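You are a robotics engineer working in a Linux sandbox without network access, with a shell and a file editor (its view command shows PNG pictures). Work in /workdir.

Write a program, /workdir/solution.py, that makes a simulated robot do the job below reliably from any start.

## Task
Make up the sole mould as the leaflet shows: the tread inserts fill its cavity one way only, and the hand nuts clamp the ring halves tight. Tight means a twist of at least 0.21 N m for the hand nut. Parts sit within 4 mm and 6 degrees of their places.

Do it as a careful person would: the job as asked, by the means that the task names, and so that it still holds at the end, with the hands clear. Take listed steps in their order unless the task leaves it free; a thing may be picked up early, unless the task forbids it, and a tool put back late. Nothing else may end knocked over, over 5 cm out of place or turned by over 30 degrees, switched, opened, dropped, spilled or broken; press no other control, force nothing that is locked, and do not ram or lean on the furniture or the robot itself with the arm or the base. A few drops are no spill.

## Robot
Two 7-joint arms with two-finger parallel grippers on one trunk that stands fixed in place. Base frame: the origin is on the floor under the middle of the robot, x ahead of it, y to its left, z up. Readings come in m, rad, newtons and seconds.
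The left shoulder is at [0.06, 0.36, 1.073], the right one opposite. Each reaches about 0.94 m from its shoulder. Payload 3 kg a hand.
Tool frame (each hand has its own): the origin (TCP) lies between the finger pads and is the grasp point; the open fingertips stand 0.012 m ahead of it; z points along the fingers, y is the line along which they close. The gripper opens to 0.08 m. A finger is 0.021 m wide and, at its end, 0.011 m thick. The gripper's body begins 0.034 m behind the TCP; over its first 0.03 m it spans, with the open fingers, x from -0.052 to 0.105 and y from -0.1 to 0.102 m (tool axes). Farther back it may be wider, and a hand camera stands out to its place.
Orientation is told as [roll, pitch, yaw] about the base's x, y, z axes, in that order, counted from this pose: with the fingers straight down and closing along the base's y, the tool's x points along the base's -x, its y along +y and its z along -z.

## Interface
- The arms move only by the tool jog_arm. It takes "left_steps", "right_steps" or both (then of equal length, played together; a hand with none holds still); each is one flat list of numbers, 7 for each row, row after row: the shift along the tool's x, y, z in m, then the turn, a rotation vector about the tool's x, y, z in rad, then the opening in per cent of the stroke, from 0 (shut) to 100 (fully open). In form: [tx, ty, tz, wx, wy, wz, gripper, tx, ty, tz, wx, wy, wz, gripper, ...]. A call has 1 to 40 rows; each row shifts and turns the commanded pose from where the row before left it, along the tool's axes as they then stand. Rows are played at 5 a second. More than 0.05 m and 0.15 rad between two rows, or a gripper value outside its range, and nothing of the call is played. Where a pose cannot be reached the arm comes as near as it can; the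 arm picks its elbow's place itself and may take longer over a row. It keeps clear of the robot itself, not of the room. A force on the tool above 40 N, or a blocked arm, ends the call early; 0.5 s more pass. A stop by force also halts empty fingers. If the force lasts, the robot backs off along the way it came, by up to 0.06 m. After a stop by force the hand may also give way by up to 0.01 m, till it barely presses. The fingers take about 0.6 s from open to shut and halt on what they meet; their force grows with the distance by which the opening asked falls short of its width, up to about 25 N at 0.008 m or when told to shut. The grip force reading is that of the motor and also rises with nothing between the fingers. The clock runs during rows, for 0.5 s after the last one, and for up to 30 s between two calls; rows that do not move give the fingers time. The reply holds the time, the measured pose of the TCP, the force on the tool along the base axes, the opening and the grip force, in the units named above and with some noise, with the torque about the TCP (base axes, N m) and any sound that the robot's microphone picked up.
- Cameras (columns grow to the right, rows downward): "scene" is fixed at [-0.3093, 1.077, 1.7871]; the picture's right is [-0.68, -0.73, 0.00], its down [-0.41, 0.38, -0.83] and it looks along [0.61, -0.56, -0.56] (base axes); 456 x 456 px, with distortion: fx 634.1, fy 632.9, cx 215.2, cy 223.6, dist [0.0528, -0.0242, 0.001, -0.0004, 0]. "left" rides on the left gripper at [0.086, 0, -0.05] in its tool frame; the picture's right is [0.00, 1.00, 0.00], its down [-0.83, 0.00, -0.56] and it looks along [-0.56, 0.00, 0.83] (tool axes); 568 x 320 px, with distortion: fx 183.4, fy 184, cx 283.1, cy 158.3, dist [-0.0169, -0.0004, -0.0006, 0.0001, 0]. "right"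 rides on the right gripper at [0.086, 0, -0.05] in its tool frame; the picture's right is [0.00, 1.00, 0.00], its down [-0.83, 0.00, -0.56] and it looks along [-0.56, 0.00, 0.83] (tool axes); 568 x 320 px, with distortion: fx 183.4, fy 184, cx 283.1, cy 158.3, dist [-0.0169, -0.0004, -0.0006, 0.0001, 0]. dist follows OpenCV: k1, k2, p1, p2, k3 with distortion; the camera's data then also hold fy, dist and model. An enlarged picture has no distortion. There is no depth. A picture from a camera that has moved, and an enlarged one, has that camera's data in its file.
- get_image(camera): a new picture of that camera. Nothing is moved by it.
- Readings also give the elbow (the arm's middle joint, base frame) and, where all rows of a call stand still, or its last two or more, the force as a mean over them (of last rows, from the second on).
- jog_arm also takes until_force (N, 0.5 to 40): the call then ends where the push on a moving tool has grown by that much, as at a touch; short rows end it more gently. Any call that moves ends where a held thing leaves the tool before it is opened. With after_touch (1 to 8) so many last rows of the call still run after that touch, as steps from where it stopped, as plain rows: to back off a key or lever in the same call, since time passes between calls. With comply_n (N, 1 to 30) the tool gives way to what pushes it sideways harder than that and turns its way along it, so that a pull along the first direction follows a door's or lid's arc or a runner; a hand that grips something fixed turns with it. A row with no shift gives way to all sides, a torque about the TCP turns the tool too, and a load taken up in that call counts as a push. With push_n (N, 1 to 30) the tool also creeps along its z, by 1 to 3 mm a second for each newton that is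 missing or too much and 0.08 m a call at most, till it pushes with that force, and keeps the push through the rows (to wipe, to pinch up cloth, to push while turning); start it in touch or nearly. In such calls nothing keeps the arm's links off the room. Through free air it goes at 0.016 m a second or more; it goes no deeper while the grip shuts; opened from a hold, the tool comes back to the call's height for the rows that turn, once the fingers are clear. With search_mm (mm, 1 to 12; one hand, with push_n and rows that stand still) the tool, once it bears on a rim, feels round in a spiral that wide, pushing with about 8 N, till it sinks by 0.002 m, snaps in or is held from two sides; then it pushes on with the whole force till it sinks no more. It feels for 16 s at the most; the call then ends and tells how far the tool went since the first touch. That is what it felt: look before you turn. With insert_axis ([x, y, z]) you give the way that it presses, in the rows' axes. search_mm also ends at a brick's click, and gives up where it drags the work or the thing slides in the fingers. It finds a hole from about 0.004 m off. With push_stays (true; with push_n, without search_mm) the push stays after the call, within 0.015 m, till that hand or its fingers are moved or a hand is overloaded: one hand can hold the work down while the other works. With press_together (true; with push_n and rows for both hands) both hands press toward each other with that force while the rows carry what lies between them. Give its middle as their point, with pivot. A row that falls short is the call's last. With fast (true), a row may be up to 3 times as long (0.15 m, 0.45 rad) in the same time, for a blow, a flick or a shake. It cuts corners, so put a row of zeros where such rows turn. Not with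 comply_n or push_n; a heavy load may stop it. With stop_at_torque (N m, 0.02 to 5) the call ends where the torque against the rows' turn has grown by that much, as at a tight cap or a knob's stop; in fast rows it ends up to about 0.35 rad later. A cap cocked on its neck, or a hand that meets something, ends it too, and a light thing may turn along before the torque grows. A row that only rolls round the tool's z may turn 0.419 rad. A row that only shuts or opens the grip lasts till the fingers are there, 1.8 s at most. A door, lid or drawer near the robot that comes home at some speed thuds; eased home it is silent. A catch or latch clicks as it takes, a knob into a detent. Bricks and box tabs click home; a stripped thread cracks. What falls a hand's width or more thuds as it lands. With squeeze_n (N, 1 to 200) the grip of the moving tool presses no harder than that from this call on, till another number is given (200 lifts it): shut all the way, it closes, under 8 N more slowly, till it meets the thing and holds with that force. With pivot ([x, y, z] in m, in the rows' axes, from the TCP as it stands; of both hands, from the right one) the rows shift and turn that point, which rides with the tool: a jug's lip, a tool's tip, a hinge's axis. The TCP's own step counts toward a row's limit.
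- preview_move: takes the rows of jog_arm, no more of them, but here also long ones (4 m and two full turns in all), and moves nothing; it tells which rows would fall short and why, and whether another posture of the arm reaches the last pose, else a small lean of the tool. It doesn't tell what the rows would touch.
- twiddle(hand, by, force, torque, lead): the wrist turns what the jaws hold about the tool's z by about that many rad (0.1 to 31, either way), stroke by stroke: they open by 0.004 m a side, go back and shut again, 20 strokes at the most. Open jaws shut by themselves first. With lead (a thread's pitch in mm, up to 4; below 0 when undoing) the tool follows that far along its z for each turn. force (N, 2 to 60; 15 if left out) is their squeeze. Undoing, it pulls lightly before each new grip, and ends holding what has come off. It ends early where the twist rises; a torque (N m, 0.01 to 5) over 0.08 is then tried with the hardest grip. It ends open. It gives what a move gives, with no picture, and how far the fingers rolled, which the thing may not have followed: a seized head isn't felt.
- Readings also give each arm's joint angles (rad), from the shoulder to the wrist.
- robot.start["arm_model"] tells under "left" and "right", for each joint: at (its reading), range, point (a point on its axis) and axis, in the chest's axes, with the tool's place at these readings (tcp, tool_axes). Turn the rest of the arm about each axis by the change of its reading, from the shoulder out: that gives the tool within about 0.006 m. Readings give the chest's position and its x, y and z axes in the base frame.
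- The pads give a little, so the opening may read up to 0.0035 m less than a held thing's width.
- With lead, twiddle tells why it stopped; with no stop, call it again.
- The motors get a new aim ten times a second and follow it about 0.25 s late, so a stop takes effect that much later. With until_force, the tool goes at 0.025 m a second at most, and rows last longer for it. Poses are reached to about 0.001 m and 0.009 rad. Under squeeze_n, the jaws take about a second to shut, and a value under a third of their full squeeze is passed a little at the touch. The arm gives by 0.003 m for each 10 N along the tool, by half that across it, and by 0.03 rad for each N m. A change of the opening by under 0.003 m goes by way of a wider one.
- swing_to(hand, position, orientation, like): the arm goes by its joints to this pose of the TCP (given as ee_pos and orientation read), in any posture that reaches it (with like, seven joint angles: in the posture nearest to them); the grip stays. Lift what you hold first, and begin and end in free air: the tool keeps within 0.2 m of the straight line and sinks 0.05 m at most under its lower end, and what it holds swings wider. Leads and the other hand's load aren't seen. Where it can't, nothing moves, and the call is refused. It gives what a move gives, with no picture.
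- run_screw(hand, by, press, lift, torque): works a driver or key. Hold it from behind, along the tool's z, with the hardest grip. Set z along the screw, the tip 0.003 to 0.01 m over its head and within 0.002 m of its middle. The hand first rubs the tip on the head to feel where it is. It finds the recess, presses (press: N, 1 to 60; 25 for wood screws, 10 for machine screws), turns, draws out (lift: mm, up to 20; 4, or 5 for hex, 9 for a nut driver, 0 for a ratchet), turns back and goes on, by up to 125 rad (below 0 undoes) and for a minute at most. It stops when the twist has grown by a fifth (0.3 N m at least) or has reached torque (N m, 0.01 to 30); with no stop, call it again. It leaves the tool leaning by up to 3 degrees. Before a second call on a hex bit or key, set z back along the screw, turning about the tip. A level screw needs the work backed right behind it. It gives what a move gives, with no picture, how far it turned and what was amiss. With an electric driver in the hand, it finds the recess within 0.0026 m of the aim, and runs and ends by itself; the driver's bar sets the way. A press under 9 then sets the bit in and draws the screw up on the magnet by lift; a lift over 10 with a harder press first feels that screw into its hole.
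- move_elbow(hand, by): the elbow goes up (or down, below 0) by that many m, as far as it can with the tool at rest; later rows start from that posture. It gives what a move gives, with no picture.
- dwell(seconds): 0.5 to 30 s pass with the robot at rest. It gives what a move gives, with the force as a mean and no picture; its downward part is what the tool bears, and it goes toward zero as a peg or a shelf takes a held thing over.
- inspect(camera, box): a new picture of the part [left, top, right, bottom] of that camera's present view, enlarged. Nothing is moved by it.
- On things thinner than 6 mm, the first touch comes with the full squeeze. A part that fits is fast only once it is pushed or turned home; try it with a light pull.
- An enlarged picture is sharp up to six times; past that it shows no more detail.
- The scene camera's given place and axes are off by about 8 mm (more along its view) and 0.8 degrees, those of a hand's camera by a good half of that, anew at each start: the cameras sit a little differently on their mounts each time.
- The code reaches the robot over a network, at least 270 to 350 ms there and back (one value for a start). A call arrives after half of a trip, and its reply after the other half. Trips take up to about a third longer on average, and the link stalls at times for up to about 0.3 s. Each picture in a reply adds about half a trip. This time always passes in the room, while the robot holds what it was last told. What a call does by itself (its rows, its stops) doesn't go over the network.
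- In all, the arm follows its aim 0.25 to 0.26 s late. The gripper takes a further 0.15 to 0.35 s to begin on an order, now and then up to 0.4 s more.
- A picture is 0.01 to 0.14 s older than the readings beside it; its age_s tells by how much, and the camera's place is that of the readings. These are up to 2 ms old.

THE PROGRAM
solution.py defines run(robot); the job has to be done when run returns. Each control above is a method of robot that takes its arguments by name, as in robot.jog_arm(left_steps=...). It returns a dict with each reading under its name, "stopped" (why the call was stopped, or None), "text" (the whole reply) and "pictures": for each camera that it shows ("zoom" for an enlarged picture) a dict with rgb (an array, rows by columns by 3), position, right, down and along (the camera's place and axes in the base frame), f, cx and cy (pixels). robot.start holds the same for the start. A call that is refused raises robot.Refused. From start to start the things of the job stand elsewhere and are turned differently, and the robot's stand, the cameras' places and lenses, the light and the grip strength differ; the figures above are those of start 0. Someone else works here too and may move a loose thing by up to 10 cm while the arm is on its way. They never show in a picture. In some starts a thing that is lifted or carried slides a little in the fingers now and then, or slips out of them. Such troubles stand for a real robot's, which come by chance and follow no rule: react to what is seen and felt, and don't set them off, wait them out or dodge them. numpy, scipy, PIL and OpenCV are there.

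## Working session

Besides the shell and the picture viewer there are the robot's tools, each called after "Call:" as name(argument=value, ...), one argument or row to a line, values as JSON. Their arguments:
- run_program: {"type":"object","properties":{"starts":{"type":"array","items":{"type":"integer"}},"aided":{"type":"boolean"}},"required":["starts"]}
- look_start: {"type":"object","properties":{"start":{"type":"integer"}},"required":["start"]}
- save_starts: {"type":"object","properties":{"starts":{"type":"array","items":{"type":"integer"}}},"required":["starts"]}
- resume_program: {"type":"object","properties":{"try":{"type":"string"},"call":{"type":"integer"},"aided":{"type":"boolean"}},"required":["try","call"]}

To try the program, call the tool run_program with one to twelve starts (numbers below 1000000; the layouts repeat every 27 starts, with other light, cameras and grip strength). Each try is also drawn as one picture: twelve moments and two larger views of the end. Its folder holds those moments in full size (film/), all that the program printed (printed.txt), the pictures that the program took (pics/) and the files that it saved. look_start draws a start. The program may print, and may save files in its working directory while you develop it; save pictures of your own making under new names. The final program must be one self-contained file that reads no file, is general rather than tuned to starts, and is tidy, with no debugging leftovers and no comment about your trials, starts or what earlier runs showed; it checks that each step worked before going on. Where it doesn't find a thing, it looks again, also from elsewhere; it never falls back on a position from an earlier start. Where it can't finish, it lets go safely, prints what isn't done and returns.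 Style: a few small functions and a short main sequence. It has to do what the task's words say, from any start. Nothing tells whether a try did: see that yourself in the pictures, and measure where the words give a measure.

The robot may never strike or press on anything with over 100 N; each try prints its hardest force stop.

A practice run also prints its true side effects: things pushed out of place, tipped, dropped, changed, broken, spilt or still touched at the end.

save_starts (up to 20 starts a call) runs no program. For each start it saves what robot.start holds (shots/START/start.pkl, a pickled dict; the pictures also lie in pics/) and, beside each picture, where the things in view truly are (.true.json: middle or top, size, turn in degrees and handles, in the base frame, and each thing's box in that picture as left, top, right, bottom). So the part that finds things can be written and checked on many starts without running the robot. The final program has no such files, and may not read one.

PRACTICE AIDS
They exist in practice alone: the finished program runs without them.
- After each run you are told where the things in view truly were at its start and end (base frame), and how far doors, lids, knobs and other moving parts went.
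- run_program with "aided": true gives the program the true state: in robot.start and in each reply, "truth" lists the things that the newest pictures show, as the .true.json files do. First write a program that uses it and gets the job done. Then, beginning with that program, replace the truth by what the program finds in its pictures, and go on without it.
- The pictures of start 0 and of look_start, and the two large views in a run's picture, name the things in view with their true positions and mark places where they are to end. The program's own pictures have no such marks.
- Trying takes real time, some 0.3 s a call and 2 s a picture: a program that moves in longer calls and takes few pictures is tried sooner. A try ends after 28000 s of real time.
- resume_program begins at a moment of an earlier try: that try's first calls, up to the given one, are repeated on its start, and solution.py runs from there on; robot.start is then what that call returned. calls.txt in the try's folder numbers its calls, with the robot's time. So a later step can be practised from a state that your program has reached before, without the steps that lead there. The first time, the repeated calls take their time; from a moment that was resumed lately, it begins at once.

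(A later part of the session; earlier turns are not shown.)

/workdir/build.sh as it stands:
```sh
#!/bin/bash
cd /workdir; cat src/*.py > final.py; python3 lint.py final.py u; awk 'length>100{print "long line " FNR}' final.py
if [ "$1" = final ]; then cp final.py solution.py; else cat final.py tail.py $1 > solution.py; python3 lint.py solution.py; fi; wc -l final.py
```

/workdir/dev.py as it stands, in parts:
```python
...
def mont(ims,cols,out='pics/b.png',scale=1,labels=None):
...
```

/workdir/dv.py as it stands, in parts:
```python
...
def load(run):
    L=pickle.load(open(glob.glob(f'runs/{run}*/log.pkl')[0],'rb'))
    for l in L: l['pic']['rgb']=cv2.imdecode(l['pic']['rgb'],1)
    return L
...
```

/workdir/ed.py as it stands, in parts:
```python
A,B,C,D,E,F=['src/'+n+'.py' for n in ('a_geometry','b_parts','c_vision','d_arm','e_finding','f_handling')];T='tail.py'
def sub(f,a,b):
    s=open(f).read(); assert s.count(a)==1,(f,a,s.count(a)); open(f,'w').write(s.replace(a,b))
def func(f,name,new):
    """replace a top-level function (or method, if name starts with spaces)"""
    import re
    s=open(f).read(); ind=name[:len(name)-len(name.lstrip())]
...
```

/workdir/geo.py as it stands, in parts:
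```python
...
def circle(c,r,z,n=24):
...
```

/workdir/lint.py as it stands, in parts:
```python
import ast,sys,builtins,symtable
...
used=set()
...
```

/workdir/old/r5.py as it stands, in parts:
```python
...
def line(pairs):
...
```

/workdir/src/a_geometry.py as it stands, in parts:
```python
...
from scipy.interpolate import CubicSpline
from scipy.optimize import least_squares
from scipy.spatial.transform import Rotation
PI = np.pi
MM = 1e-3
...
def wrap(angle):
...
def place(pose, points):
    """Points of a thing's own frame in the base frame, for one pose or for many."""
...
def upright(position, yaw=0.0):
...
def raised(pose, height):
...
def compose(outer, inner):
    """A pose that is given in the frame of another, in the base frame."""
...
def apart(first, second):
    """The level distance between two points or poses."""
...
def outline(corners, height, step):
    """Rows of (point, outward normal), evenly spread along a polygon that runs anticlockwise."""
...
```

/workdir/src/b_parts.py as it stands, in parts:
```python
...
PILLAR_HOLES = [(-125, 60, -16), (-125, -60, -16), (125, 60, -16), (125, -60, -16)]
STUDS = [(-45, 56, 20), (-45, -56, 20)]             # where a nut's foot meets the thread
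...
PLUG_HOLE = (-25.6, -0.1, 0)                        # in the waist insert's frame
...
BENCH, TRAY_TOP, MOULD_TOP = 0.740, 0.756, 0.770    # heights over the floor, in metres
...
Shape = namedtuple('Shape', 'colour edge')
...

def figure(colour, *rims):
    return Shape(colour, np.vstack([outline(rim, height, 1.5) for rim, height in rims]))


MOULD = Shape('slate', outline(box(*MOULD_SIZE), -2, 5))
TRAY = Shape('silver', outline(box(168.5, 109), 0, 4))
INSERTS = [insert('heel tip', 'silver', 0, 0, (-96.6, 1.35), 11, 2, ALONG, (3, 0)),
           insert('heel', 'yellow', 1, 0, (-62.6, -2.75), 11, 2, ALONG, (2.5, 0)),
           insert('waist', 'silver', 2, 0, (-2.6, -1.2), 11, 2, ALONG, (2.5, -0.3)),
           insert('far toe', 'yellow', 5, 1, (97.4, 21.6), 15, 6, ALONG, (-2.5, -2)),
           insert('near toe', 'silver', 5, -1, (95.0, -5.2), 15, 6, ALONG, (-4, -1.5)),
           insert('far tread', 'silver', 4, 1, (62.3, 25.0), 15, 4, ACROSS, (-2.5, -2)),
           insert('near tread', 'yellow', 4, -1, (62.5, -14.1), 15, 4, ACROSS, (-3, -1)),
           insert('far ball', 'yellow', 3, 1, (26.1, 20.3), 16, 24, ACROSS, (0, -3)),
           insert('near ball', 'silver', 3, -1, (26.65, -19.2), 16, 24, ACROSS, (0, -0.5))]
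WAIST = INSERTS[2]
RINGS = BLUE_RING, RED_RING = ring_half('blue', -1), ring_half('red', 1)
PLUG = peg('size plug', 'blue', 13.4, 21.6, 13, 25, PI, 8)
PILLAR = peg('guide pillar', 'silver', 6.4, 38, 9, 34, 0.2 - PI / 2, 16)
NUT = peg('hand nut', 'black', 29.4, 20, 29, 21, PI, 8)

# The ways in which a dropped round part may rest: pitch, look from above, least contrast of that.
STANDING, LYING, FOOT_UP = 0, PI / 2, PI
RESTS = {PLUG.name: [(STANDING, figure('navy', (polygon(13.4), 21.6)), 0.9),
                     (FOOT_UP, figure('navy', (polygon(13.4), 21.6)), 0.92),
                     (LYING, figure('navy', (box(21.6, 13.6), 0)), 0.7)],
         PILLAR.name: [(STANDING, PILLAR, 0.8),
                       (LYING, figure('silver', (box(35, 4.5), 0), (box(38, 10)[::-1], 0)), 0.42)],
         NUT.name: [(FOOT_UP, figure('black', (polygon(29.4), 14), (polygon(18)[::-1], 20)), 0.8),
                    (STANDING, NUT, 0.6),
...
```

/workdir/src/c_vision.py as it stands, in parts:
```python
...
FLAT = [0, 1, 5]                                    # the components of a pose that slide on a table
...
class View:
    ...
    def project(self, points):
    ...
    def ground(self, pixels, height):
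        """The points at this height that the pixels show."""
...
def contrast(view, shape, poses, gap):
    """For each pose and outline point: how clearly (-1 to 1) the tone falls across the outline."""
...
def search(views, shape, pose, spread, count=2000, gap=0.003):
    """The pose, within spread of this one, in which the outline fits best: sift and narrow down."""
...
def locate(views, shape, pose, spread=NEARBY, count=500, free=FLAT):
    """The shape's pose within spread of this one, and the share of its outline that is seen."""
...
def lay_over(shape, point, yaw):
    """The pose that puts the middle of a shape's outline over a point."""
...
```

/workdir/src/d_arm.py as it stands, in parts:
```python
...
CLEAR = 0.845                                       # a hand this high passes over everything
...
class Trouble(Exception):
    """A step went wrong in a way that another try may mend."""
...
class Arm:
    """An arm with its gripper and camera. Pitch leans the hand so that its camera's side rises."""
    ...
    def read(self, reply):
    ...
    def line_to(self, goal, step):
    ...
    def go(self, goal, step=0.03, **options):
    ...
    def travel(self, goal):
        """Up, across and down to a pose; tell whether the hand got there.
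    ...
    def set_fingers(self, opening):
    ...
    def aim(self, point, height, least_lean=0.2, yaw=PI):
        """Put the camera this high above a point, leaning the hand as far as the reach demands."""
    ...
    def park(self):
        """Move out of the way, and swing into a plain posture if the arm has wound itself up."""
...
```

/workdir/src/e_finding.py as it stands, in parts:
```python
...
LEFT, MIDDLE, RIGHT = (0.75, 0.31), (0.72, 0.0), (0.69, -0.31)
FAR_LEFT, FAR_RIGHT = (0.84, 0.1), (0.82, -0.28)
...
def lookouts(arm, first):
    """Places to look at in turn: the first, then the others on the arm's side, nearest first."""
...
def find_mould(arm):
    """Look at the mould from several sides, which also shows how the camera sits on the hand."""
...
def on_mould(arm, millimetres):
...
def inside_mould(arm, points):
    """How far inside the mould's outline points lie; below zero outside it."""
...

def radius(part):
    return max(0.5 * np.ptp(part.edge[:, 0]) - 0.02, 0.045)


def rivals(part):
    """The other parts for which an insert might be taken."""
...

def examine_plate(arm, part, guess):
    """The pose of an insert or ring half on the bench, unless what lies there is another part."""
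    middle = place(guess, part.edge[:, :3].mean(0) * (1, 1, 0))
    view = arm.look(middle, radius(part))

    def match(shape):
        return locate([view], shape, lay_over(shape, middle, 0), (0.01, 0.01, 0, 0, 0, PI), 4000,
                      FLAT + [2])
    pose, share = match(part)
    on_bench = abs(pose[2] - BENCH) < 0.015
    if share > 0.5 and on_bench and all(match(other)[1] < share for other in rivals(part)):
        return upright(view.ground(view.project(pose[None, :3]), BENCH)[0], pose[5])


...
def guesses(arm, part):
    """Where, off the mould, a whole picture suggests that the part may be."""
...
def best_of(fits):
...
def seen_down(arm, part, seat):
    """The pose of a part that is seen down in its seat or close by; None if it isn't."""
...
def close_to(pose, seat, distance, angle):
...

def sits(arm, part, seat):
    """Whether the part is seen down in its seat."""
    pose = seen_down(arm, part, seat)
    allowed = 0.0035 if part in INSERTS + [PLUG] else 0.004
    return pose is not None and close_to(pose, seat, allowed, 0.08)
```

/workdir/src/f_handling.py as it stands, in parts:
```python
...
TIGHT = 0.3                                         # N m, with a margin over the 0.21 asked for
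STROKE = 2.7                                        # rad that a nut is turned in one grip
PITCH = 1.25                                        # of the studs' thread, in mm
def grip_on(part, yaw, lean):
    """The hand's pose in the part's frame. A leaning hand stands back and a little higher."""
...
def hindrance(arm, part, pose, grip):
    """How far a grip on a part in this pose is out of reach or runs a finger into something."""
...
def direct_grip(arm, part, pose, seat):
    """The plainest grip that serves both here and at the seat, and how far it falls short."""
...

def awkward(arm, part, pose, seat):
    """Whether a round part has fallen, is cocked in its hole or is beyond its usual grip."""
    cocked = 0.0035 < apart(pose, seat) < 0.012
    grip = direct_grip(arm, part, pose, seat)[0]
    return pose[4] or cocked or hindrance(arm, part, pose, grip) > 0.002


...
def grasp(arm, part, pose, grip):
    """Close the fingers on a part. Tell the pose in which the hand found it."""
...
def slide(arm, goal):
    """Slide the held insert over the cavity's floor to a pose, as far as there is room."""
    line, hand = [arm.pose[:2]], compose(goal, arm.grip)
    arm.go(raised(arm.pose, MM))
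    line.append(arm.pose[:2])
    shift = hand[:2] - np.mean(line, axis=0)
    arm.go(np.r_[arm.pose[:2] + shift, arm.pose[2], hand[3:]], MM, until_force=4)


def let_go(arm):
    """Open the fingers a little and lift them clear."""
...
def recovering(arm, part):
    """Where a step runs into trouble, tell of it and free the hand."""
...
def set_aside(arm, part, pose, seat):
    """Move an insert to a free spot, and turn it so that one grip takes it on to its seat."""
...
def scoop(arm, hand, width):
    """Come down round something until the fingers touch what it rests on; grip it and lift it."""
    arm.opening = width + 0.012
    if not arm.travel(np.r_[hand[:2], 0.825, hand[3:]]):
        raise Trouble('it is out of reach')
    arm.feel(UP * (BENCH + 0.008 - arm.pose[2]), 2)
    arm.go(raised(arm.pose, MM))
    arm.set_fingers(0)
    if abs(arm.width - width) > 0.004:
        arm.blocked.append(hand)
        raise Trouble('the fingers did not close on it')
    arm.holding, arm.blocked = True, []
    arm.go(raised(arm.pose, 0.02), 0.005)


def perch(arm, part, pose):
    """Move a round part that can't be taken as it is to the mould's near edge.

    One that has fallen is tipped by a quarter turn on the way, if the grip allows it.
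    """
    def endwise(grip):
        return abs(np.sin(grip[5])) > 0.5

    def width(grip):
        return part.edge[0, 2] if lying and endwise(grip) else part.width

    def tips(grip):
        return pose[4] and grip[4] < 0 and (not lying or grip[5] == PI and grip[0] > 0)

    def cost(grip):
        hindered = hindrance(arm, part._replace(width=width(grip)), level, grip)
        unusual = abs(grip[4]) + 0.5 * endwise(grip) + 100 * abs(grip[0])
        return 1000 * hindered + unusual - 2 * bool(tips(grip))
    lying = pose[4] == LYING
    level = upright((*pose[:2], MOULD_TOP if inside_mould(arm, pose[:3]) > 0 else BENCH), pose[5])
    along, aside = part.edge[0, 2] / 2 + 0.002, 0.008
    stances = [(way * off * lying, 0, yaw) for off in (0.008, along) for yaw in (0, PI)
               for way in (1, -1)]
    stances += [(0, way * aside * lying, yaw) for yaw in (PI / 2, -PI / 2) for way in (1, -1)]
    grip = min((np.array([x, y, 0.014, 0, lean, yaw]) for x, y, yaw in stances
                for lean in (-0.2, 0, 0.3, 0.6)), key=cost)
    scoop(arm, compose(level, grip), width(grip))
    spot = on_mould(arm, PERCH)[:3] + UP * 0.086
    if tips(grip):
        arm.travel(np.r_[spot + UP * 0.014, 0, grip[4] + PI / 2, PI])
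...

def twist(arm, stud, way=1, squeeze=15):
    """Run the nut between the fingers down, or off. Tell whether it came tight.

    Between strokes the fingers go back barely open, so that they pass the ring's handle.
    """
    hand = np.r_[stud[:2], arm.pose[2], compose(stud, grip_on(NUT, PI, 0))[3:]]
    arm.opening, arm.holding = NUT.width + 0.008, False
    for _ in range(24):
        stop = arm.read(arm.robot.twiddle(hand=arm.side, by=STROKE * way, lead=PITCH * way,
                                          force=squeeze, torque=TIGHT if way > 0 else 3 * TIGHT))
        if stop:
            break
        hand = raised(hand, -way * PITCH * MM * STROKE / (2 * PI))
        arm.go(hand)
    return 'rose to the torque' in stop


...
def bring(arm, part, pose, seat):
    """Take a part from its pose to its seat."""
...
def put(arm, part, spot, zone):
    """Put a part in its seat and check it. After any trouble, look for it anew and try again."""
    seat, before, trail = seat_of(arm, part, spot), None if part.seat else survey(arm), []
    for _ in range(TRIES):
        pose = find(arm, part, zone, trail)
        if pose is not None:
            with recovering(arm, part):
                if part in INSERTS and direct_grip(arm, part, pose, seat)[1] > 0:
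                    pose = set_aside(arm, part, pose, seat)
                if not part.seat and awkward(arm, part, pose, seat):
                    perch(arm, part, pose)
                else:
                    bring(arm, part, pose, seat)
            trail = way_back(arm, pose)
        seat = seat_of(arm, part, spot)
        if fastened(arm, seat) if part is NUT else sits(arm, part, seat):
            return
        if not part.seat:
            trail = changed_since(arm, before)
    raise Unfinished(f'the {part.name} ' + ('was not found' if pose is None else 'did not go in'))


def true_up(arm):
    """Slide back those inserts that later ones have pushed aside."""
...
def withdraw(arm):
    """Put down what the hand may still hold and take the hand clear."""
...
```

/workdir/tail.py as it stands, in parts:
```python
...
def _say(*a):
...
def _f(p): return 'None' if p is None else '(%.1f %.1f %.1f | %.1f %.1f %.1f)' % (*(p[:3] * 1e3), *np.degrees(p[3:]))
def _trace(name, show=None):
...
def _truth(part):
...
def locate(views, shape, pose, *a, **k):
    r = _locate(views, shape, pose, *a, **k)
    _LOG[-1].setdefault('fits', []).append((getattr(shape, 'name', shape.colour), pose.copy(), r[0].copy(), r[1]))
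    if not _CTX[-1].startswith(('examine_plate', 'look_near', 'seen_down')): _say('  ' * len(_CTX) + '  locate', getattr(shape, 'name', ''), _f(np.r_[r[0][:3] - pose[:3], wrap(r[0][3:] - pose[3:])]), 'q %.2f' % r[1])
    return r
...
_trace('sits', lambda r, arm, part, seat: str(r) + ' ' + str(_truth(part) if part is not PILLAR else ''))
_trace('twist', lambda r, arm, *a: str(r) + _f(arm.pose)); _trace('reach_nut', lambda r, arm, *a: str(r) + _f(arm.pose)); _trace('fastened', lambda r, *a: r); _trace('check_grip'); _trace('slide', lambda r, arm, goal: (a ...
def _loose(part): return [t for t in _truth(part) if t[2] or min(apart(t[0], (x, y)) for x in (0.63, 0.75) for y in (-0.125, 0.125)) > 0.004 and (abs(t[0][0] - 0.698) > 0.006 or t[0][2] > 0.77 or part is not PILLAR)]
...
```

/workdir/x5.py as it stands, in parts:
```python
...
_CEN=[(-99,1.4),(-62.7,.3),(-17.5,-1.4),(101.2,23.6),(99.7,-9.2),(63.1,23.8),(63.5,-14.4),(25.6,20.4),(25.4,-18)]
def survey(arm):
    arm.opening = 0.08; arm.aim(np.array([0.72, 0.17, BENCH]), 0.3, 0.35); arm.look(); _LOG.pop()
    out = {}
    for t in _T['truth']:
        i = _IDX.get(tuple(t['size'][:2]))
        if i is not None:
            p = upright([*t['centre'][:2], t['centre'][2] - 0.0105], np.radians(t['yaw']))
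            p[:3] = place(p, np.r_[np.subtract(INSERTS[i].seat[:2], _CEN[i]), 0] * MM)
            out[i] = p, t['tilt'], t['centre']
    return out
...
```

View /workdir/pics/b.png

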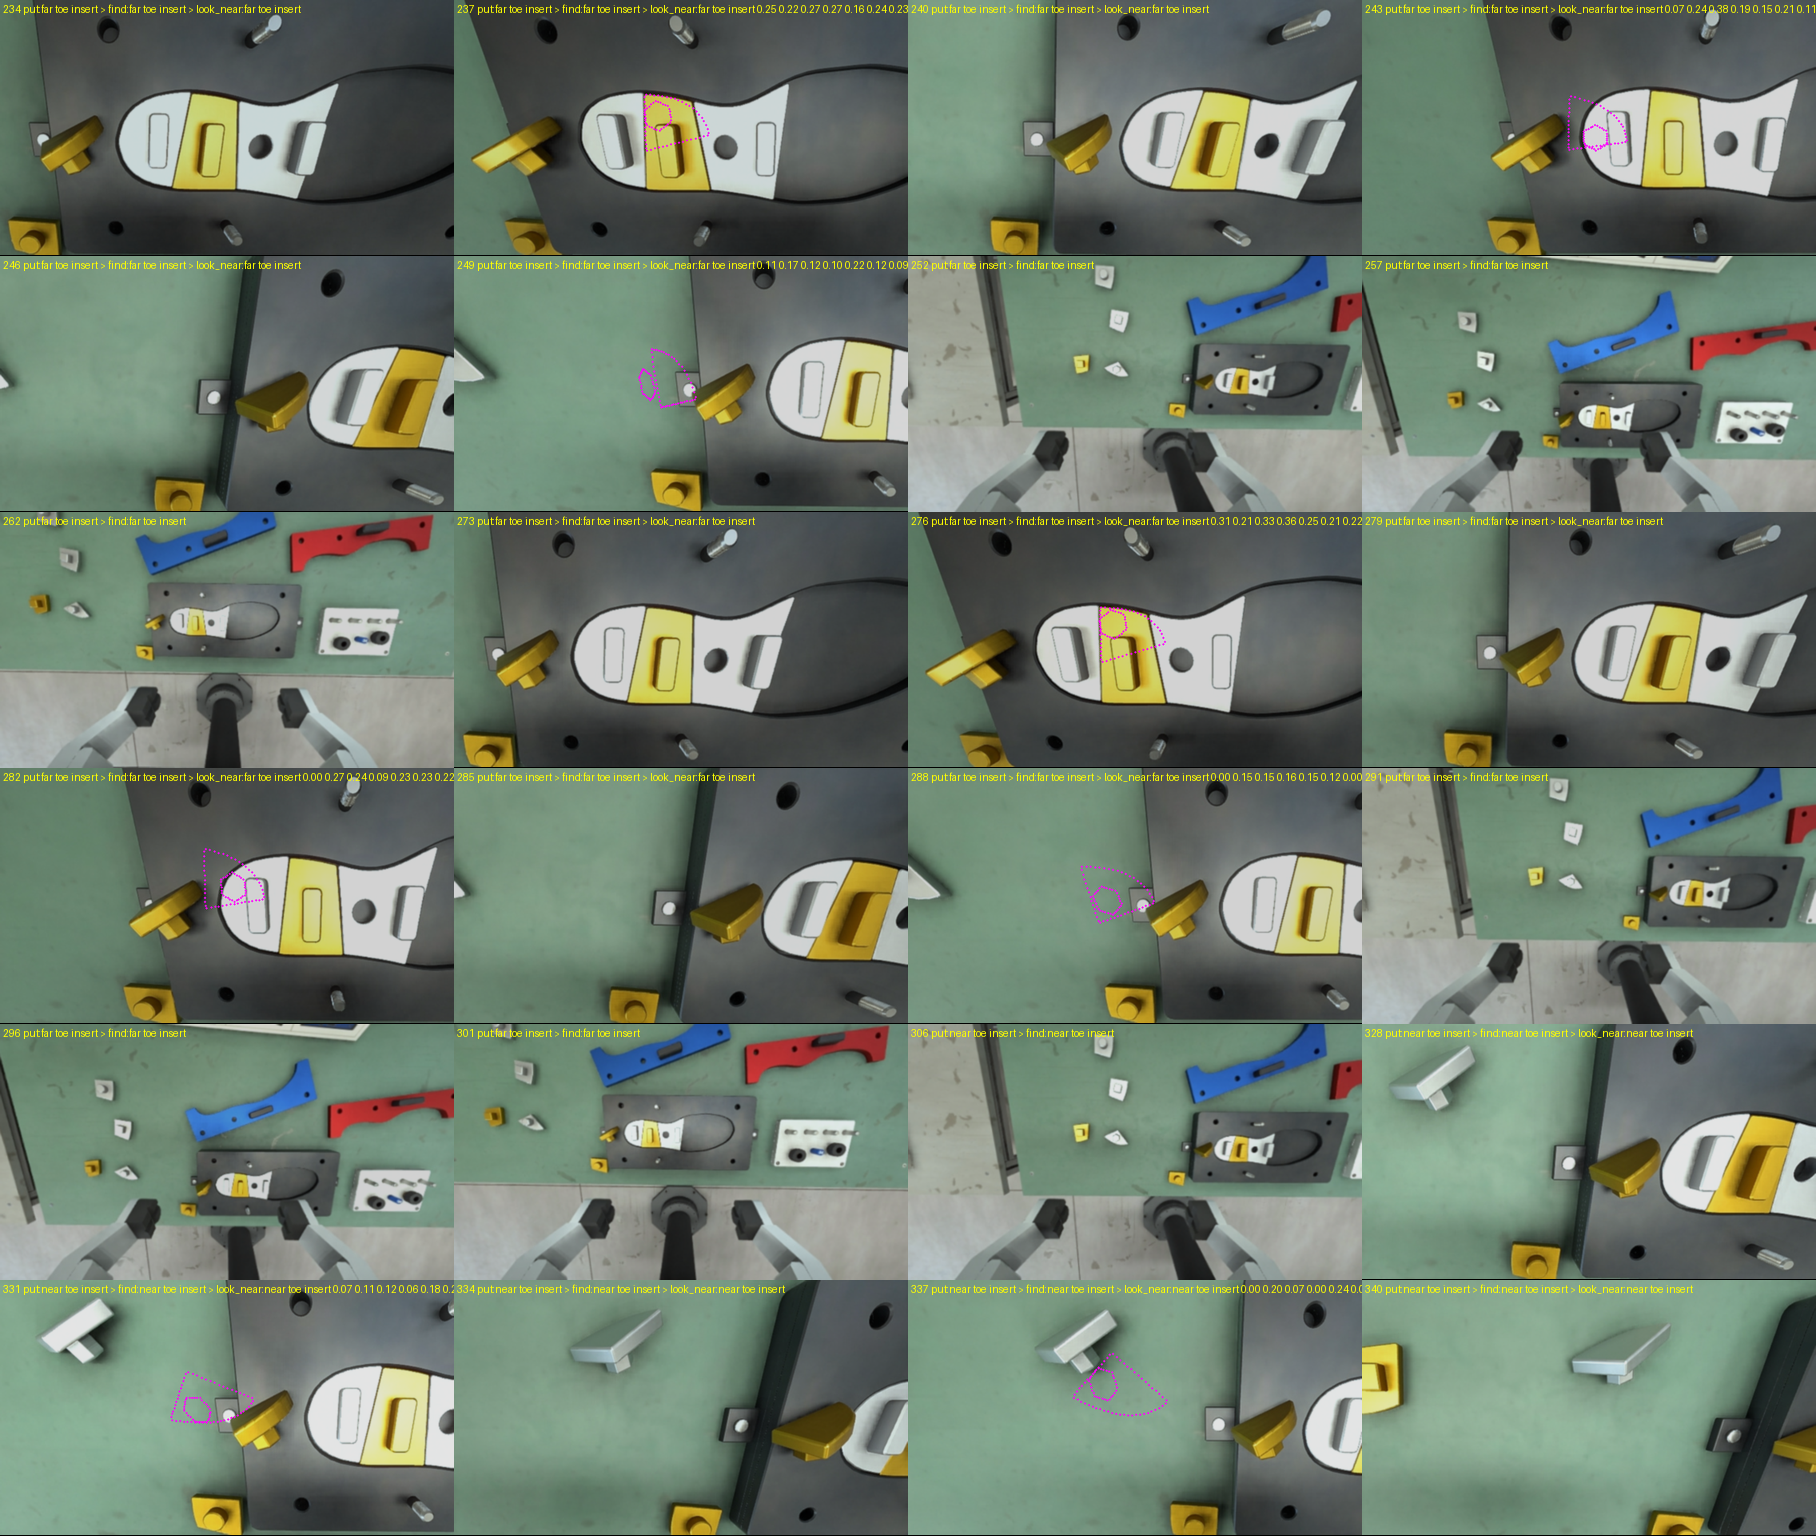

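```bash
cd /workdir && cat > e9.py <<'E'
from ed import *
sub(B,'''def figure(colour, *rims):
    return Shape(colour, np.vstack([outline(rim, height, 1.5) for rim, height in rims]))
''','''def figure(colour, *rims):
    return Shape(colour, np.vstack([outline(rim, height, 1.5) for rim, height in rims]))


def from_above(part, heading, slope):
    """How an insert looks when it is tipped over its edge at a heading, its knob toward -x."""
    tipped = Rotation.from_euler('zy', (PI - heading, -slope))
    solids = [tipped.apply(np.r_[rim, rim * (1, 1, 0)]) / MM for rim in plate_and_knob(part)]
    middle = (np.vstack(solids).max(0) + np.vstack(solids).min(0)) / 2
    hulls = [cv2.convexHull(np.float32((solid - middle)[:, :2]))[:, 0] for solid in solids]
    rows = [row for rim, other in (hulls, hulls[::-1]) for row in outline(rim, 15, 1.5)
            if cv2.pointPolygonTest(other, row[:2] / MM, False) < 0]
    return Shape(part.colour, np.array(rows))


def plate_and_knob(part):
    return np.split(part.edge[:, :3], [part.edge[:, 2].argmax()])


def tumbles(part):
    """The ways in which a tumbled insert may rest, with its look from above."""
    plate, knob = plate_and_knob(part)
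    yield FOOT_UP, from_above(part, 0, PI)
    for heading in np.arange(18) * PI / 9:
        way = (np.cos(heading), np.sin(heading), 0)
        onto_knob = np.arctan2(max(plate @ way) - max(knob @ way), knob[0, 2] - plate[0, 2])
        for slope in (PI / 2, PI / 2 + onto_knob):
            yield LYING, from_above(part, heading, slope)
''')
sub(E,'''def survey(arm):''','''def look_for_tumbled(arm, part, spot):
    """The pose of an insert that rests on its edge or its knob near a spot, or None."""
    def attempt(pitch, shape):
        pose = search([view], shape, upright(spot), (reach, reach, 0.01, 0, 0, PI), count)
        return np.r_[pose[:4], pitch, pose[5]], contrast(view, shape, pose[None], 1.5 * MM).mean()
    for reach, count in ((0.045, 12000), (0.008, 3000)):
        spot = np.r_[spot[:2], floor_at(arm, spot)]
        arm.aim(spot, 0.3)
        view = arm.look(spot, reach + 0.035)
        spot, clearness = best_of([attempt(*rest) for rest in tumbles(part)])
    standing = max(match_plate(view, other, spot[:3])[1] for other in rivals(part))
    if clearness > 0.65 and standing < 0.55:
        return spot


def survey(arm):''')
func(E,'examine_plate','''def match_plate(view, shape, middle):
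    """The level pose, at any yaw, of a plate whose middle is near a point; the share seen of it."""
    return locate([view], shape, lay_over(shape, middle, 0), (0.01, 0.01, 0, 0, 0, PI), 4000,
                  FLAT + [2])


def examine_plate(arm, part, guess):
    """The pose of an insert or ring half on the bench, unless what lies there is another part."""
    middle = place(guess, part.edge[:, :3].mean(0) * (1, 1, 0))
    view = arm.look(middle, radius(part))
    pose, share = match_plate(view, part, middle)
    plausible = share > 0.5 and abs(pose[2] - BENCH) < 0.015
    if plausible and all(match_plate(view, other, middle)[1] < share for other in rivals(part)):
        return upright(view.ground(view.project(pose[None, :3]), BENCH)[0], pose[5])
''')
sub(E,'''def radius(part):''','''def floor_at(arm, point):
    return MOULD_TOP if inside_mould(arm, point[:3]) > 0 else BENCH


def radius(part):''')
func(E,'find','''def look_round(arm, part, zone):
    """The pose of a part that waits off the mould, in its zone or in another one."""
    for lookout in lookouts(arm, zone):
        arm.aim(lookout, *((0.36, 0.4) if part.seat else (0.25, 0.3)))
        for guess in guesses(arm, part):
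            pose = (examine_plate if part.seat else examine_peg)(arm, part, guess)
            if pose is not None:
                return pose


def find(arm, part, zone, trail):
    """The part's pose: look where the hand may have left it, then all round."""
    arm.opening = 0.08
    looks = [(look_near if part.seat else look_for_peg, spot) for spot in trail]
    looks += [(look_round, zone)] + [(look_for_tumbled, spot) for spot in trail if part in INSERTS]
    for look, spot in looks:
        pose = look(arm, part, spot)
        if pose is not None:
            return pose
''')
func(E,'sits','''def sits(arm, part, seat):
    """Whether the part is seen down in its seat."""
    pose = seen_down(arm, part, seat)
    allowed = 0.0035 if part in INSERTS + [PLUG] else 0.004
    return pose is not None and close_to(pose, seat, allowed, PI if part is PLUG else 0.08)
''')
sub(F,"    if abs(arm.width - width) > 0.004:","    if not width / 2 < arm.width < width + 0.004:")
sub(F,"    level = upright((*pose[:2], MOULD_TOP if inside_mould(arm, pose[:3]) > 0 else BENCH), pose[5])\n    along, aside = part.edge[0, 2] / 2 + 0.002, 0.008\n",
      "    level = upright((*pose[:2], floor_at(arm, pose)), pose[5])\n    along, aside = length / 2 + 0.002, 0.008\n")
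sub(F,"        return part.edge[0, 2] if lying and endwise(grip) else part.width\n","        return length if lying and endwise(grip) else across\n")
sub(F,"    lying = pose[4] == LYING\n","""    lying, length = pose[4] == LYING, part.edge[-1, 2]
    across = min(np.ptp(part.edge[:, :2], axis=0).max() + 0.006, 0.07) if part.seat else part.width
""")
sub(F,"Move a round part that can't be taken","Move a part that can't be taken")
func(F,'twist','''def twist(arm, stud, way=1, squeeze=15):
    """Run the nut between the fingers down, or off. Tell whether it came tight.

    Before each stroke the fingers are centred barely open, so that they pass the ring's handle.
    """
    hand = np.r_[stud[:2], arm.pose[2], compose(stud, grip_on(NUT, PI, 0))[3:]]
    arm.set_fingers(NUT.width + 0.008)
    for stroke in range(24):
        arm.go(raised(hand, -way * stroke * STROKE / (2 * PI) * PITCH * MM))
        stop = arm.read(arm.robot.twiddle(hand=arm.side, by=STROKE * way, lead=PITCH * way,
                                          force=squeeze, torque=TIGHT if way > 0 else 3 * TIGHT))
        if stop:
            break
    return 'rose to the torque' in stop
''')
sub(F,'''                if part in INSERTS and direct_grip(arm, part, pose, seat)[1] > 0:
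                    pose = set_aside(arm, part, pose, seat)
                if not part.seat and awkward(arm, part, pose, seat):
                    perch(arm, part, pose)
                else:
                    bring(arm, part, pose, seat)
''','''                (perch if awkward(arm, part, pose, seat) else bring)(arm, part, pose, seat)
''') if 0 else None
sub(F,'''                if part in INSERTS and direct_grip(arm, part, pose, seat)[1] > 0:
                    pose = set_aside(arm, part, pose, seat)
                if not part.seat and awkward(arm, part, pose, seat):
                    perch(arm, part, pose)
                else:
                    bring(arm, part, pose, seat)
''','''                if pose[4] >= LYING or not part.seat and awkward(arm, part, pose, seat):
                    perch(arm, part, pose)
                else:
                    if part in INSERTS and direct_grip(arm, part, pose, seat)[1] > 0:
                        pose = set_aside(arm, part, pose, seat)
                    bring(arm, part, pose, seat)
''')
func(F,'awkward','''def awkward(arm, part, pose, seat):
    """Whether a round part is cocked in its hole, or stands where its usual grip doesn't get it."""
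    grip = direct_grip(arm, part, pose, seat)[0]
    return 0.0035 < apart(pose, seat) < 0.012 or hindrance(arm, part, pose, grip) > 0.002
''')
func(F,'true_up','''def true_up(arm, part, spot, zone=None):
    """Slide a seated insert or plug back to its place, if it has been pushed aside or turned."""
    seat = on_mould(arm, spot)
    for allowed in (0.0025, 0.003, 0.003, 0.0035, 0.0035):
        pose = seen_down(arm, part, seat)
        if pose is None:
            continue
        if close_to(pose, seat, allowed, 24 * allowed):
            return
        grip = direct_grip(arm, part, pose, seat)[0]
        if part is PLUG:
            grip[5] -= wrap(pose[5] - seat[5]) / 2
        with recovering(arm, part):
            grasp(arm, part, pose, grip)
            slide(arm, seat)
            let_go(arm)
    print(f'The {part.name} may be a little off its place.')
''')
sub(F,"Slide the held insert over","Slide the held part over")
func(F,'run','''def leaflet(left, right):
    """The steps in their order: what to do, with which arm and part, its seat and its zone."""
    plug_spot = tuple(np.add(WAIST.seat, PLUG_HOLE))
    inserts = [(left, part, part.seat) for part in INSERTS]
    steps = [(put, *each, LEFT) for each in inserts] + [(true_up, *each) for each in inserts]
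    steps += [(put, right, PLUG, plug_spot, RIGHT), (true_up, right, PLUG, plug_spot)]
    steps += [(true_up, *each) for each in inserts if each[1] is not WAIST]
    steps += [(put, right, PILLAR, foot, RIGHT) for foot in PILLAR_HOLES]
    steps += [(put, left, BLUE_RING, BLUE_RING.seat, FAR_LEFT),
              (put, right, RED_RING, RED_RING.seat, FAR_RIGHT)]
    return steps + [(put, right, NUT, stud, RIGHT) for stud in STUDS]


def run(robot):
    left, right = Arm(robot, 'left'), Arm(robot, 'right')
    steps = leaflet(left, right)
    try:
        for arm, other in ((right, left), (left, right)):
            other.park()
            find_mould(arm)
        while steps:
            action, arm, *details = steps[0]
            (right if arm is left else left).park()
            action(arm, *details)
            del steps[0]
    except (Unfinished, Trouble, robot.Refused) as reason:
        left_over = [part.name for action, _, part, *_ in steps if action is put]
        print(f'Stopped: {reason}. Not done:', ', '.join(left_over))
    withdraw(left)
    withdraw(right)
''')
sub(F,"def true_up(arm, part, spot, zone=None):","def true_up(arm, part, spot):")
s=open(T).read()
s=s.replace("_trace('true_up');","_trace('true_up'); _trace('look_for_tumbled', lambda r, arm, part, *a: _f(r) + ' ' + str(_truth(part)));")
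s=s.replace("('examine_plate', 'look_near', 'seen_down')","('examine_plate', 'look_near', 'seen_down', 'look_for_tumbled')")
open(T,'w').write(s)
E
python3 e9.py && ./build.sh && cat x5.py && cat > s4.py <<'E'
from dv import *
ims=[]
for part in (INSERTS[3],INSERTS[4],INSERTS[1]):
    for pitch,sh in list(tumbles(part))[::3]:
        im=np.zeros((130,130,3),np.uint8)
        for r in sh.edge:
            p=r[:2]*1600+65; cv2.line(im,tuple(int(v) for v in p),tuple(int(v) for v in p+r[3:5]*4),(0,120,255)); cv2.circle(im,tuple(int(v) for v in p),1,(255,255,255),-1)
        ims.append(im)
mont(ims,13)
E
python3 s4.py
```

```text
unused: ['run']
1293 final.py

_IDX={(0.044,0.059):0,(0.044,0.06):1,(0.058,0.072):2,(0.042,0.041):8,(0.035,0.043):7,(0.036,0.044):6,(0.044,0.04):5,(0.045,0.041):4,(0.04,0.033):3}
_CEN=[(-99,1.4),(-62.7,.3),(-17.5,-1.4),(101.2,23.6),(99.7,-9.2),(63.1,23.8),(63.5,-14.4),(25.6,20.4),(25.4,-18)]
def survey(arm):
    arm.opening = 0.08; arm.aim(np.array([0.72, 0.17, BENCH]), 0.3, 0.35); arm.look(); _LOG.pop()
    out = {}
    for t in _T['truth']:
        i = _IDX.get(tuple(t['size'][:2]))
        if i is not None:
            p = upright([*t['centre'][:2], t['centre'][2] - 0.0105], np.radians(t['yaw']))
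            p[:3] = place(p, np.r_[np.subtract(INSERTS[i].seat[:2], _CEN[i]), 0] * MM)
            out[i] = p, t['tilt'], t['centre']
    return out
def rows_of(path):
    axes = tool_axes(path); back = np.swapaxes(axes[:-1], 1, 2)
    return np.c_[(back @ np.diff(path[:, :3], axis=0)[..., None])[..., 0], Rotation.from_matrix(back @ axes[1:]).as_rotvec(), np.zeros(len(path) - 1)]
def _run(robot):
    global approach
    left, right = Arm(robot, 'left'), Arm(robot, 'right')
    rng = np.random.default_rng(int(abs(robot.start['right_ee_pos'][0] * 1e4 + robot.start['pictures']['right']['f'] * 1e3)))
    left.park(); find_mould(right); left.mould = right.mould
    arm = right; carries = 0
    try:
      for part, seat, n in [(PILLAR, on_mould(arm, PILLAR_HOLES[1]), 8), (PLUG, on_mould(arm, WAIST.seat), 8), (NUT, on_mould(arm, STUDS[1]), 8), (PILLAR, on_mould(arm, PILLAR_HOLES[0]), 6)]:
        trail = []
        for k in range(n):
            pose = find(arm, part, RIGHT, []) if not trail else examine_peg(arm, part, trail[0])
            if pose is None: trail = []; continue
            try:
                grip = direct_grip(arm, part, pose, seat)[0]
                pose = pick(arm, part, pose, grip); carries += 1
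                arm.travel(raised(compose(seat, arm.grip), part.depth + 0.025)); arm.line_up(raised(compose(seat, arm.grip), part.depth + 0.012))
                lower(arm, part, pose); let_go(arm); trail = [pose]
            except Trouble as e:
                set_down(arm); _CTX.append('slip'); p = np.r_[arm.pose[:2], 0.76]; arm.opening = 0.08; arm.aim(p, 0.25); arm.look(); _CTX.pop()
                _say('PEGSLIP', part.name, e, [(t['centre'], t['tilt']) for t in _T['truth'] if t['name'] == part.name]); trail = []
    except Exception: _say(_tb.format_exc())
    _say('PEG CARRIES', carries)
    right.park(); arm = left
    def approach(arm, part, pose, grip):
        if arm.wound_up(): arm.park()
        arm.opening, arm.grip = part.width + 0.016, grip
        if not arm.travel(compose(pose, raised(grip, 0.04))): raise Trouble('out of reach')
        return pose
    state = survey(arm); bad = set()
    while _T['t'] < 2100:
        ok = [i for i in state if state[i][1] < 4 and i not in bad and state[i][0][0] < 0.87 and state[i][0][2] > 0.7]
        if not ok: break
        i = rng.choice(ok); part = INSERTS[i]; pose = state[i][0]; seat = on_mould(arm, part.seat)
        try:
            if pose[1] < 0.17:
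                pick(arm, part, pose, any_grip(arm, part, pose))
                spot = max((np.array([rng.uniform(0.62, 0.82), rng.uniform(0.24, 0.46), BENCH]) for _ in range(40)), key=lambda s: min(apart(s, v[0]) for v in state.values()))
                arm.travel(np.r_[spot[:2], BENCH + 0.035, 0, 0, arm.pose[5]]); set_down(arm); state = survey(arm); continue
            pick(arm, part, pose, any_grip(arm, part, pose))
            h = rng.choice([0.845, 0.812]); arm.go(raised(arm.pose, h - arm.pose[2]))
            way = np.array([0.69, 0.08, h, 0, 0, arm.pose[5] + rng.uniform(-0.8, 0.8)])
            if arm.shortfall(way): way[5] = arm.pose[5]
            path = arm.line_to(way, 0.025); y = rng.uniform(0.12, 0.22) if rng.random() < 0.6 else rng.uniform(0.2, max(0.21, pose[1]))
            n = np.abs(path[:, 1] - y).argmin(); rows = rows_of(path)[:40]
            rows[min(max(n - 1, 0), len(rows) - 1):, 6] = (part.width + 0.005) / 0.0008
            arm.read(robot.jog_arm(left_steps=rows.ravel().tolist())); arm.holding = False
            state = survey(arm)
            _say('DROP', 'h', h, 'y %.3f' % path[n, 1], part.name, state.get(i, (0, 0, 0))[1:])
        except Trouble as e:
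            if 'slipped' not in str(e): bad.add(i)
            set_down(arm); state = survey(arm)
            if 'slipped' in str(e): _say('NATURAL', part.name, state.get(i, (0, 0, 0))[1:])
        except Exception: _say(_tb.format_exc()); break
    left.park()
```

View /workdir/pics/b.png

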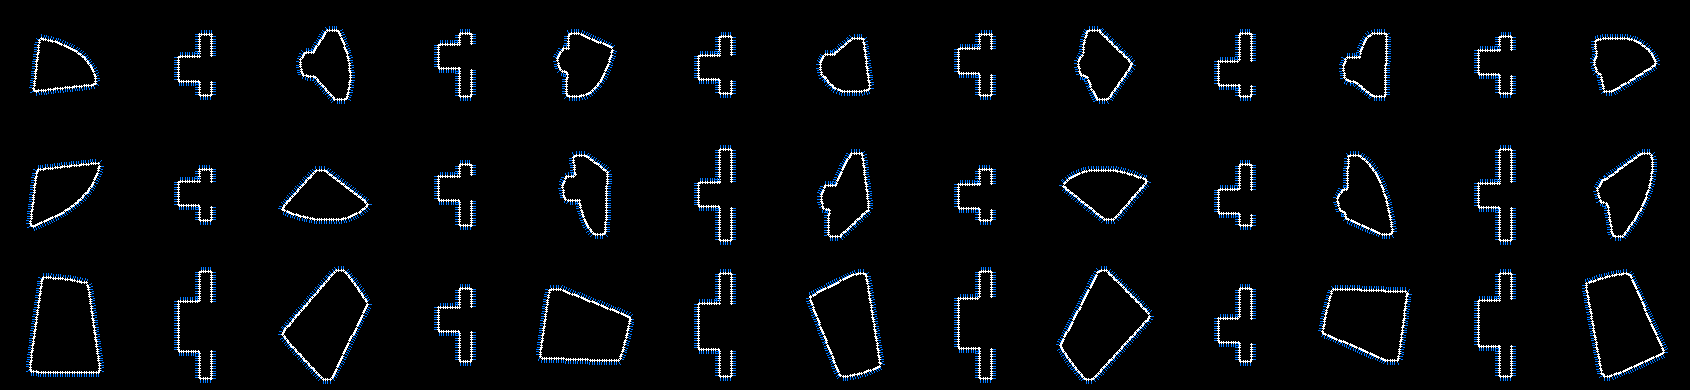

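```bash
cd /workdir && cat > e10.py <<'E'
from ed import *
sub(B,"np.r_[rim, rim * (1, 1, 0)]) / MM","np.r_[rim, rim * (1, 1, 0.1)]) / MM")
func(B,'tumbles','''def tumbles(part):
    """The ways in which a tumbled insert may rest, each with its look from above."""
    plate, knob = plate_and_knob(part)
    headings = np.radians(np.arange(0, 360, 4))
    ways = np.c_[np.cos(headings), np.sin(headings), 0 * headings].T
    rim = (plate @ ways).max(0)
    leans = np.arctan2(rim - (knob @ ways).max(0), knob[0, 2] - plate[0, 2])
    height = (rim - 0.8 * plate.mean(0) @ ways) * np.cos(leans)     # of the centre of mass
    stable = height == minimum_filter1d(height, 11, mode='wrap')
    return [(FOOT_UP, from_above(part, 0, PI))] + [
        (LYING, from_above(part, heading, PI / 2 + lean * share))
        for heading, lean in zip(headings[stable], leans[stable]) for share in (0, 1)]
''')
sub(A,"from scipy.optimize","from scipy.ndimage import minimum_filter1d\nfrom scipy.optimize")
E
python3 e10.py; cat > x8.py <<'E'

# forced tumbles of the inserts
_dropped = {}
_lower2 = lower
_leaflet = leaflet
def leaflet(left, right): return _leaflet(left, right)[:9]
def lower(arm, part, seat):
    if part.name in _dropped or part in INSERTS[1:3] or abs(seat[1]) > 0.15 or not arm.holding: return _lower2(arm, part, seat)
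    _dropped[part.name] = 1
    rng = np.random.default_rng(int(abs(arm.mount[3]) * 1e7) + len(_dropped))
    arm.go(raised(arm.pose, CLEAR - arm.pose[2]))
    goal = compose(seat, arm.grip); goal[2] = CLEAR
    path = arm.line_to(goal, 0.01); y = rng.uniform(0.02, 0.3); n = np.abs(path[:, 1] - y).argmin(); at = path[n].copy()
    at[0] = np.clip(at[0], 0.66, 0.74); at[2] = 0.835; at[4] = rng.uniform(1.0, 1.35); at[5] = -rng.uniform(2.0, 3.6)
    arm.travel(at); arm.set_fingers(part.width + 0.012)
    arm.go(np.r_[arm.pose[:2], 0.86, 0, 0, -PI / 2]); arm.go(arm.pose + (0, -rng.uniform(0.03, 0.11), 0, 0, 0, 0))
    _say('FORCED DROP', part.name, at[:3] * 1e3)
    raise Trouble('it slipped out of the fingers (forced)')
E
./build.sh x8.py; python3 - <<'E'
import os; os.chdir('/workdir')
from dv import *
for p in INSERTS: print(p.name,len(tumbles(p)))
L=load('036_start12')
import time
for n,i,spot in ((237,3,(0.69,0.13,0.77)),(234,3,(0.69,0.13,0.77)),(331,4,(0.73,0.25,0.74)),(337,4,(0.73,0.25,0.74))):
    v=view(next(l for l in L if l['n']==n)); t=time.time(); R=[]
    for pitch,sh in tumbles(INSERTS[i]):
        p=search([v],sh,upright(spot),(0.045,0.045,0.01,0,0,PI),12000); R.append((round(contrast(v,sh,p[None],1.5*MM).mean(),2),round(pitch,1),np.round(p[:2]*1e3).tolist(),round(np.degrees(p[5]))))
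    print(n,sorted(R)[::-1][:4],round(time.time()-t,1))
E
```

```text
unused: ['run']
1297 final.py
heel tip insert 9
heel insert 7
waist insert 5
far toe insert 7
near toe insert 11
far tread insert 9
near tread insert 9
far ball insert 9
near ball insert 9
237 [(np.float32(0.86), 1.6, [689.0, 136.0], 24), (np.float32(0.85), 1.6, [687.0, 140.0], 27), (np.float32(0.82), 1.6, [687.0, 140.0], 28), (np.float32(0.73), 1.6, [688.0, 153.0], 25)] 5.4
234 [(np.float32(0.73), 1.6, [681.0, 152.0], 32), (np.float32(0.69), 1.6, [684.0, 141.0], 33), (np.float32(0.64), 1.6, [681.0, 147.0], 37), (np.float32(0.6), 1.6, [678.0, 151.0], 33)] 6.6
331 [(np.float32(0.94), 1.6, [733.0, 250.0], 25), (np.float32(0.87), 1.6, [732.0, 253.0], 26), (np.float32(0.8), 1.6, [733.0, 255.0], 28), (np.float32(0.78), 1.6, [739.0, 271.0], 28)] 10.1
337 [(np.float32(0.65), 1.6, [735.0, 264.0], 30), (np.float32(0.64), 1.6, [734.0, 265.0], 31), (np.float32(0.62), 1.6, [737.0, 264.0], 29), (np.float32(0.59), 1.6, [739.0, 269.0], 26)] 9.7
```

```bash
cd /workdir; ls; cat build.sh; cat x8.py; wc -l src/*.py; ls runs | tail -20
```

```text
base.py
build.sh
cal1.npy
dev.py
dv.py
e1.py
e10.py
e2.py
e3.py
e4.py
e5.py
e6.py
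e7.py
e8.py
e9.py
ed.py
final.py
geo.py
kin.py
layout.pkl
lint.py
m1.py
m1b.py
m2.py
mg.npy
mont.py
o2.txt
o3.txt
old
p1.py
p2.py
p3.py
p4.py
p5.py
p6.py
p7.py
p8.py
pics
proto_base.py
q1.py
q10.py
q2.py
q3.py
q4.py
q5.py
q6.py
q7.py
q8.py
q9.py
q9f.py
r1.py
r10.py
r11.py
r12.py
r2.py
r3.py
r4.py
r5.py
r6.py
r7.py
r8.py
r9.py
runlog.txt
runs
s1.py
s2.py
s3.py
s4.py
shapes.pkl
shots
solution.py
src
st.py
start0
t1.py
t10.py
t11.py
t12.py
t13.py
t14.py
t15.py
t16.py
t17.py
t18.py
t19.py
t2.py
t20.py
t21.py
t22.py
t23.py
t24.py
t25.py
t26.py
t27.py
t3.py
t4.py
t5.py
t6.py
t7.py
t8.py
t9.py
tail.py
tr.py
truth.py
x1.py
x2.py
x3.py
x4.py
x5.py
x6.py
x7.py
x8.py
#!/bin/bash
cd /workdir; cat src/*.py > final.py; python3 lint.py final.py u; awk 'length>100{print "long line " FNR}' final.py
if [ "$1" = final ]; then cp final.py solution.py; else cat final.py tail.py $1 > solution.py; python3 lint.py solution.py; fi; wc -l final.py

# forced tumbles of the inserts
_dropped = {}
_lower2 = lower
_leaflet = leaflet
def leaflet(left, right): return _leaflet(left, right)[:9]
def lower(arm, part, seat):
    if part.name in _dropped or part in INSERTS[1:3] or abs(seat[1]) > 0.15 or not arm.holding: return _lower2(arm, part, seat)
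    _dropped[part.name] = 1
    rng = np.random.default_rng(int(abs(arm.mount[3]) * 1e7) + len(_dropped))
    arm.go(raised(arm.pose, CLEAR - arm.pose[2]))
    goal = compose(seat, arm.grip); goal[2] = CLEAR
    path = arm.line_to(goal, 0.01); y = rng.uniform(0.02, 0.3); n = np.abs(path[:, 1] - y).argmin(); at = path[n].copy()
    at[0] = np.clip(at[0], 0.66, 0.74); at[2] = 0.835; at[4] = rng.uniform(1.0, 1.35); at[5] = -rng.uniform(2.0, 3.6)
    arm.travel(at); arm.set_fingers(part.width + 0.012)
    arm.go(np.r_[arm.pose[:2], 0.86, 0, 0, -PI / 2]); arm.go(arm.pose + (0, -rng.uniform(0.03, 0.11), 0, 0, 0, 0))
    _say('FORCED DROP', part.name, at[:3] * 1e3)
    raise Trouble('it slipped out of the fingers (forced)')
  107 src/a_geometry.py
  133 src/b_parts.py
  212 src/c_vision.py
  166 src/d_arm.py
  296 src/e_finding.py
  383 src/f_handling.py
 1297 total
034_start2
034_start4
034_start5
034_start6
035_start10
035_start12
035_start13
035_start15
035_start3
035_start7
035_start8
035_start9
036_start12
036_start28
036_start29
036_start31
036_start33
036_start7
036_start8
036_start9
```

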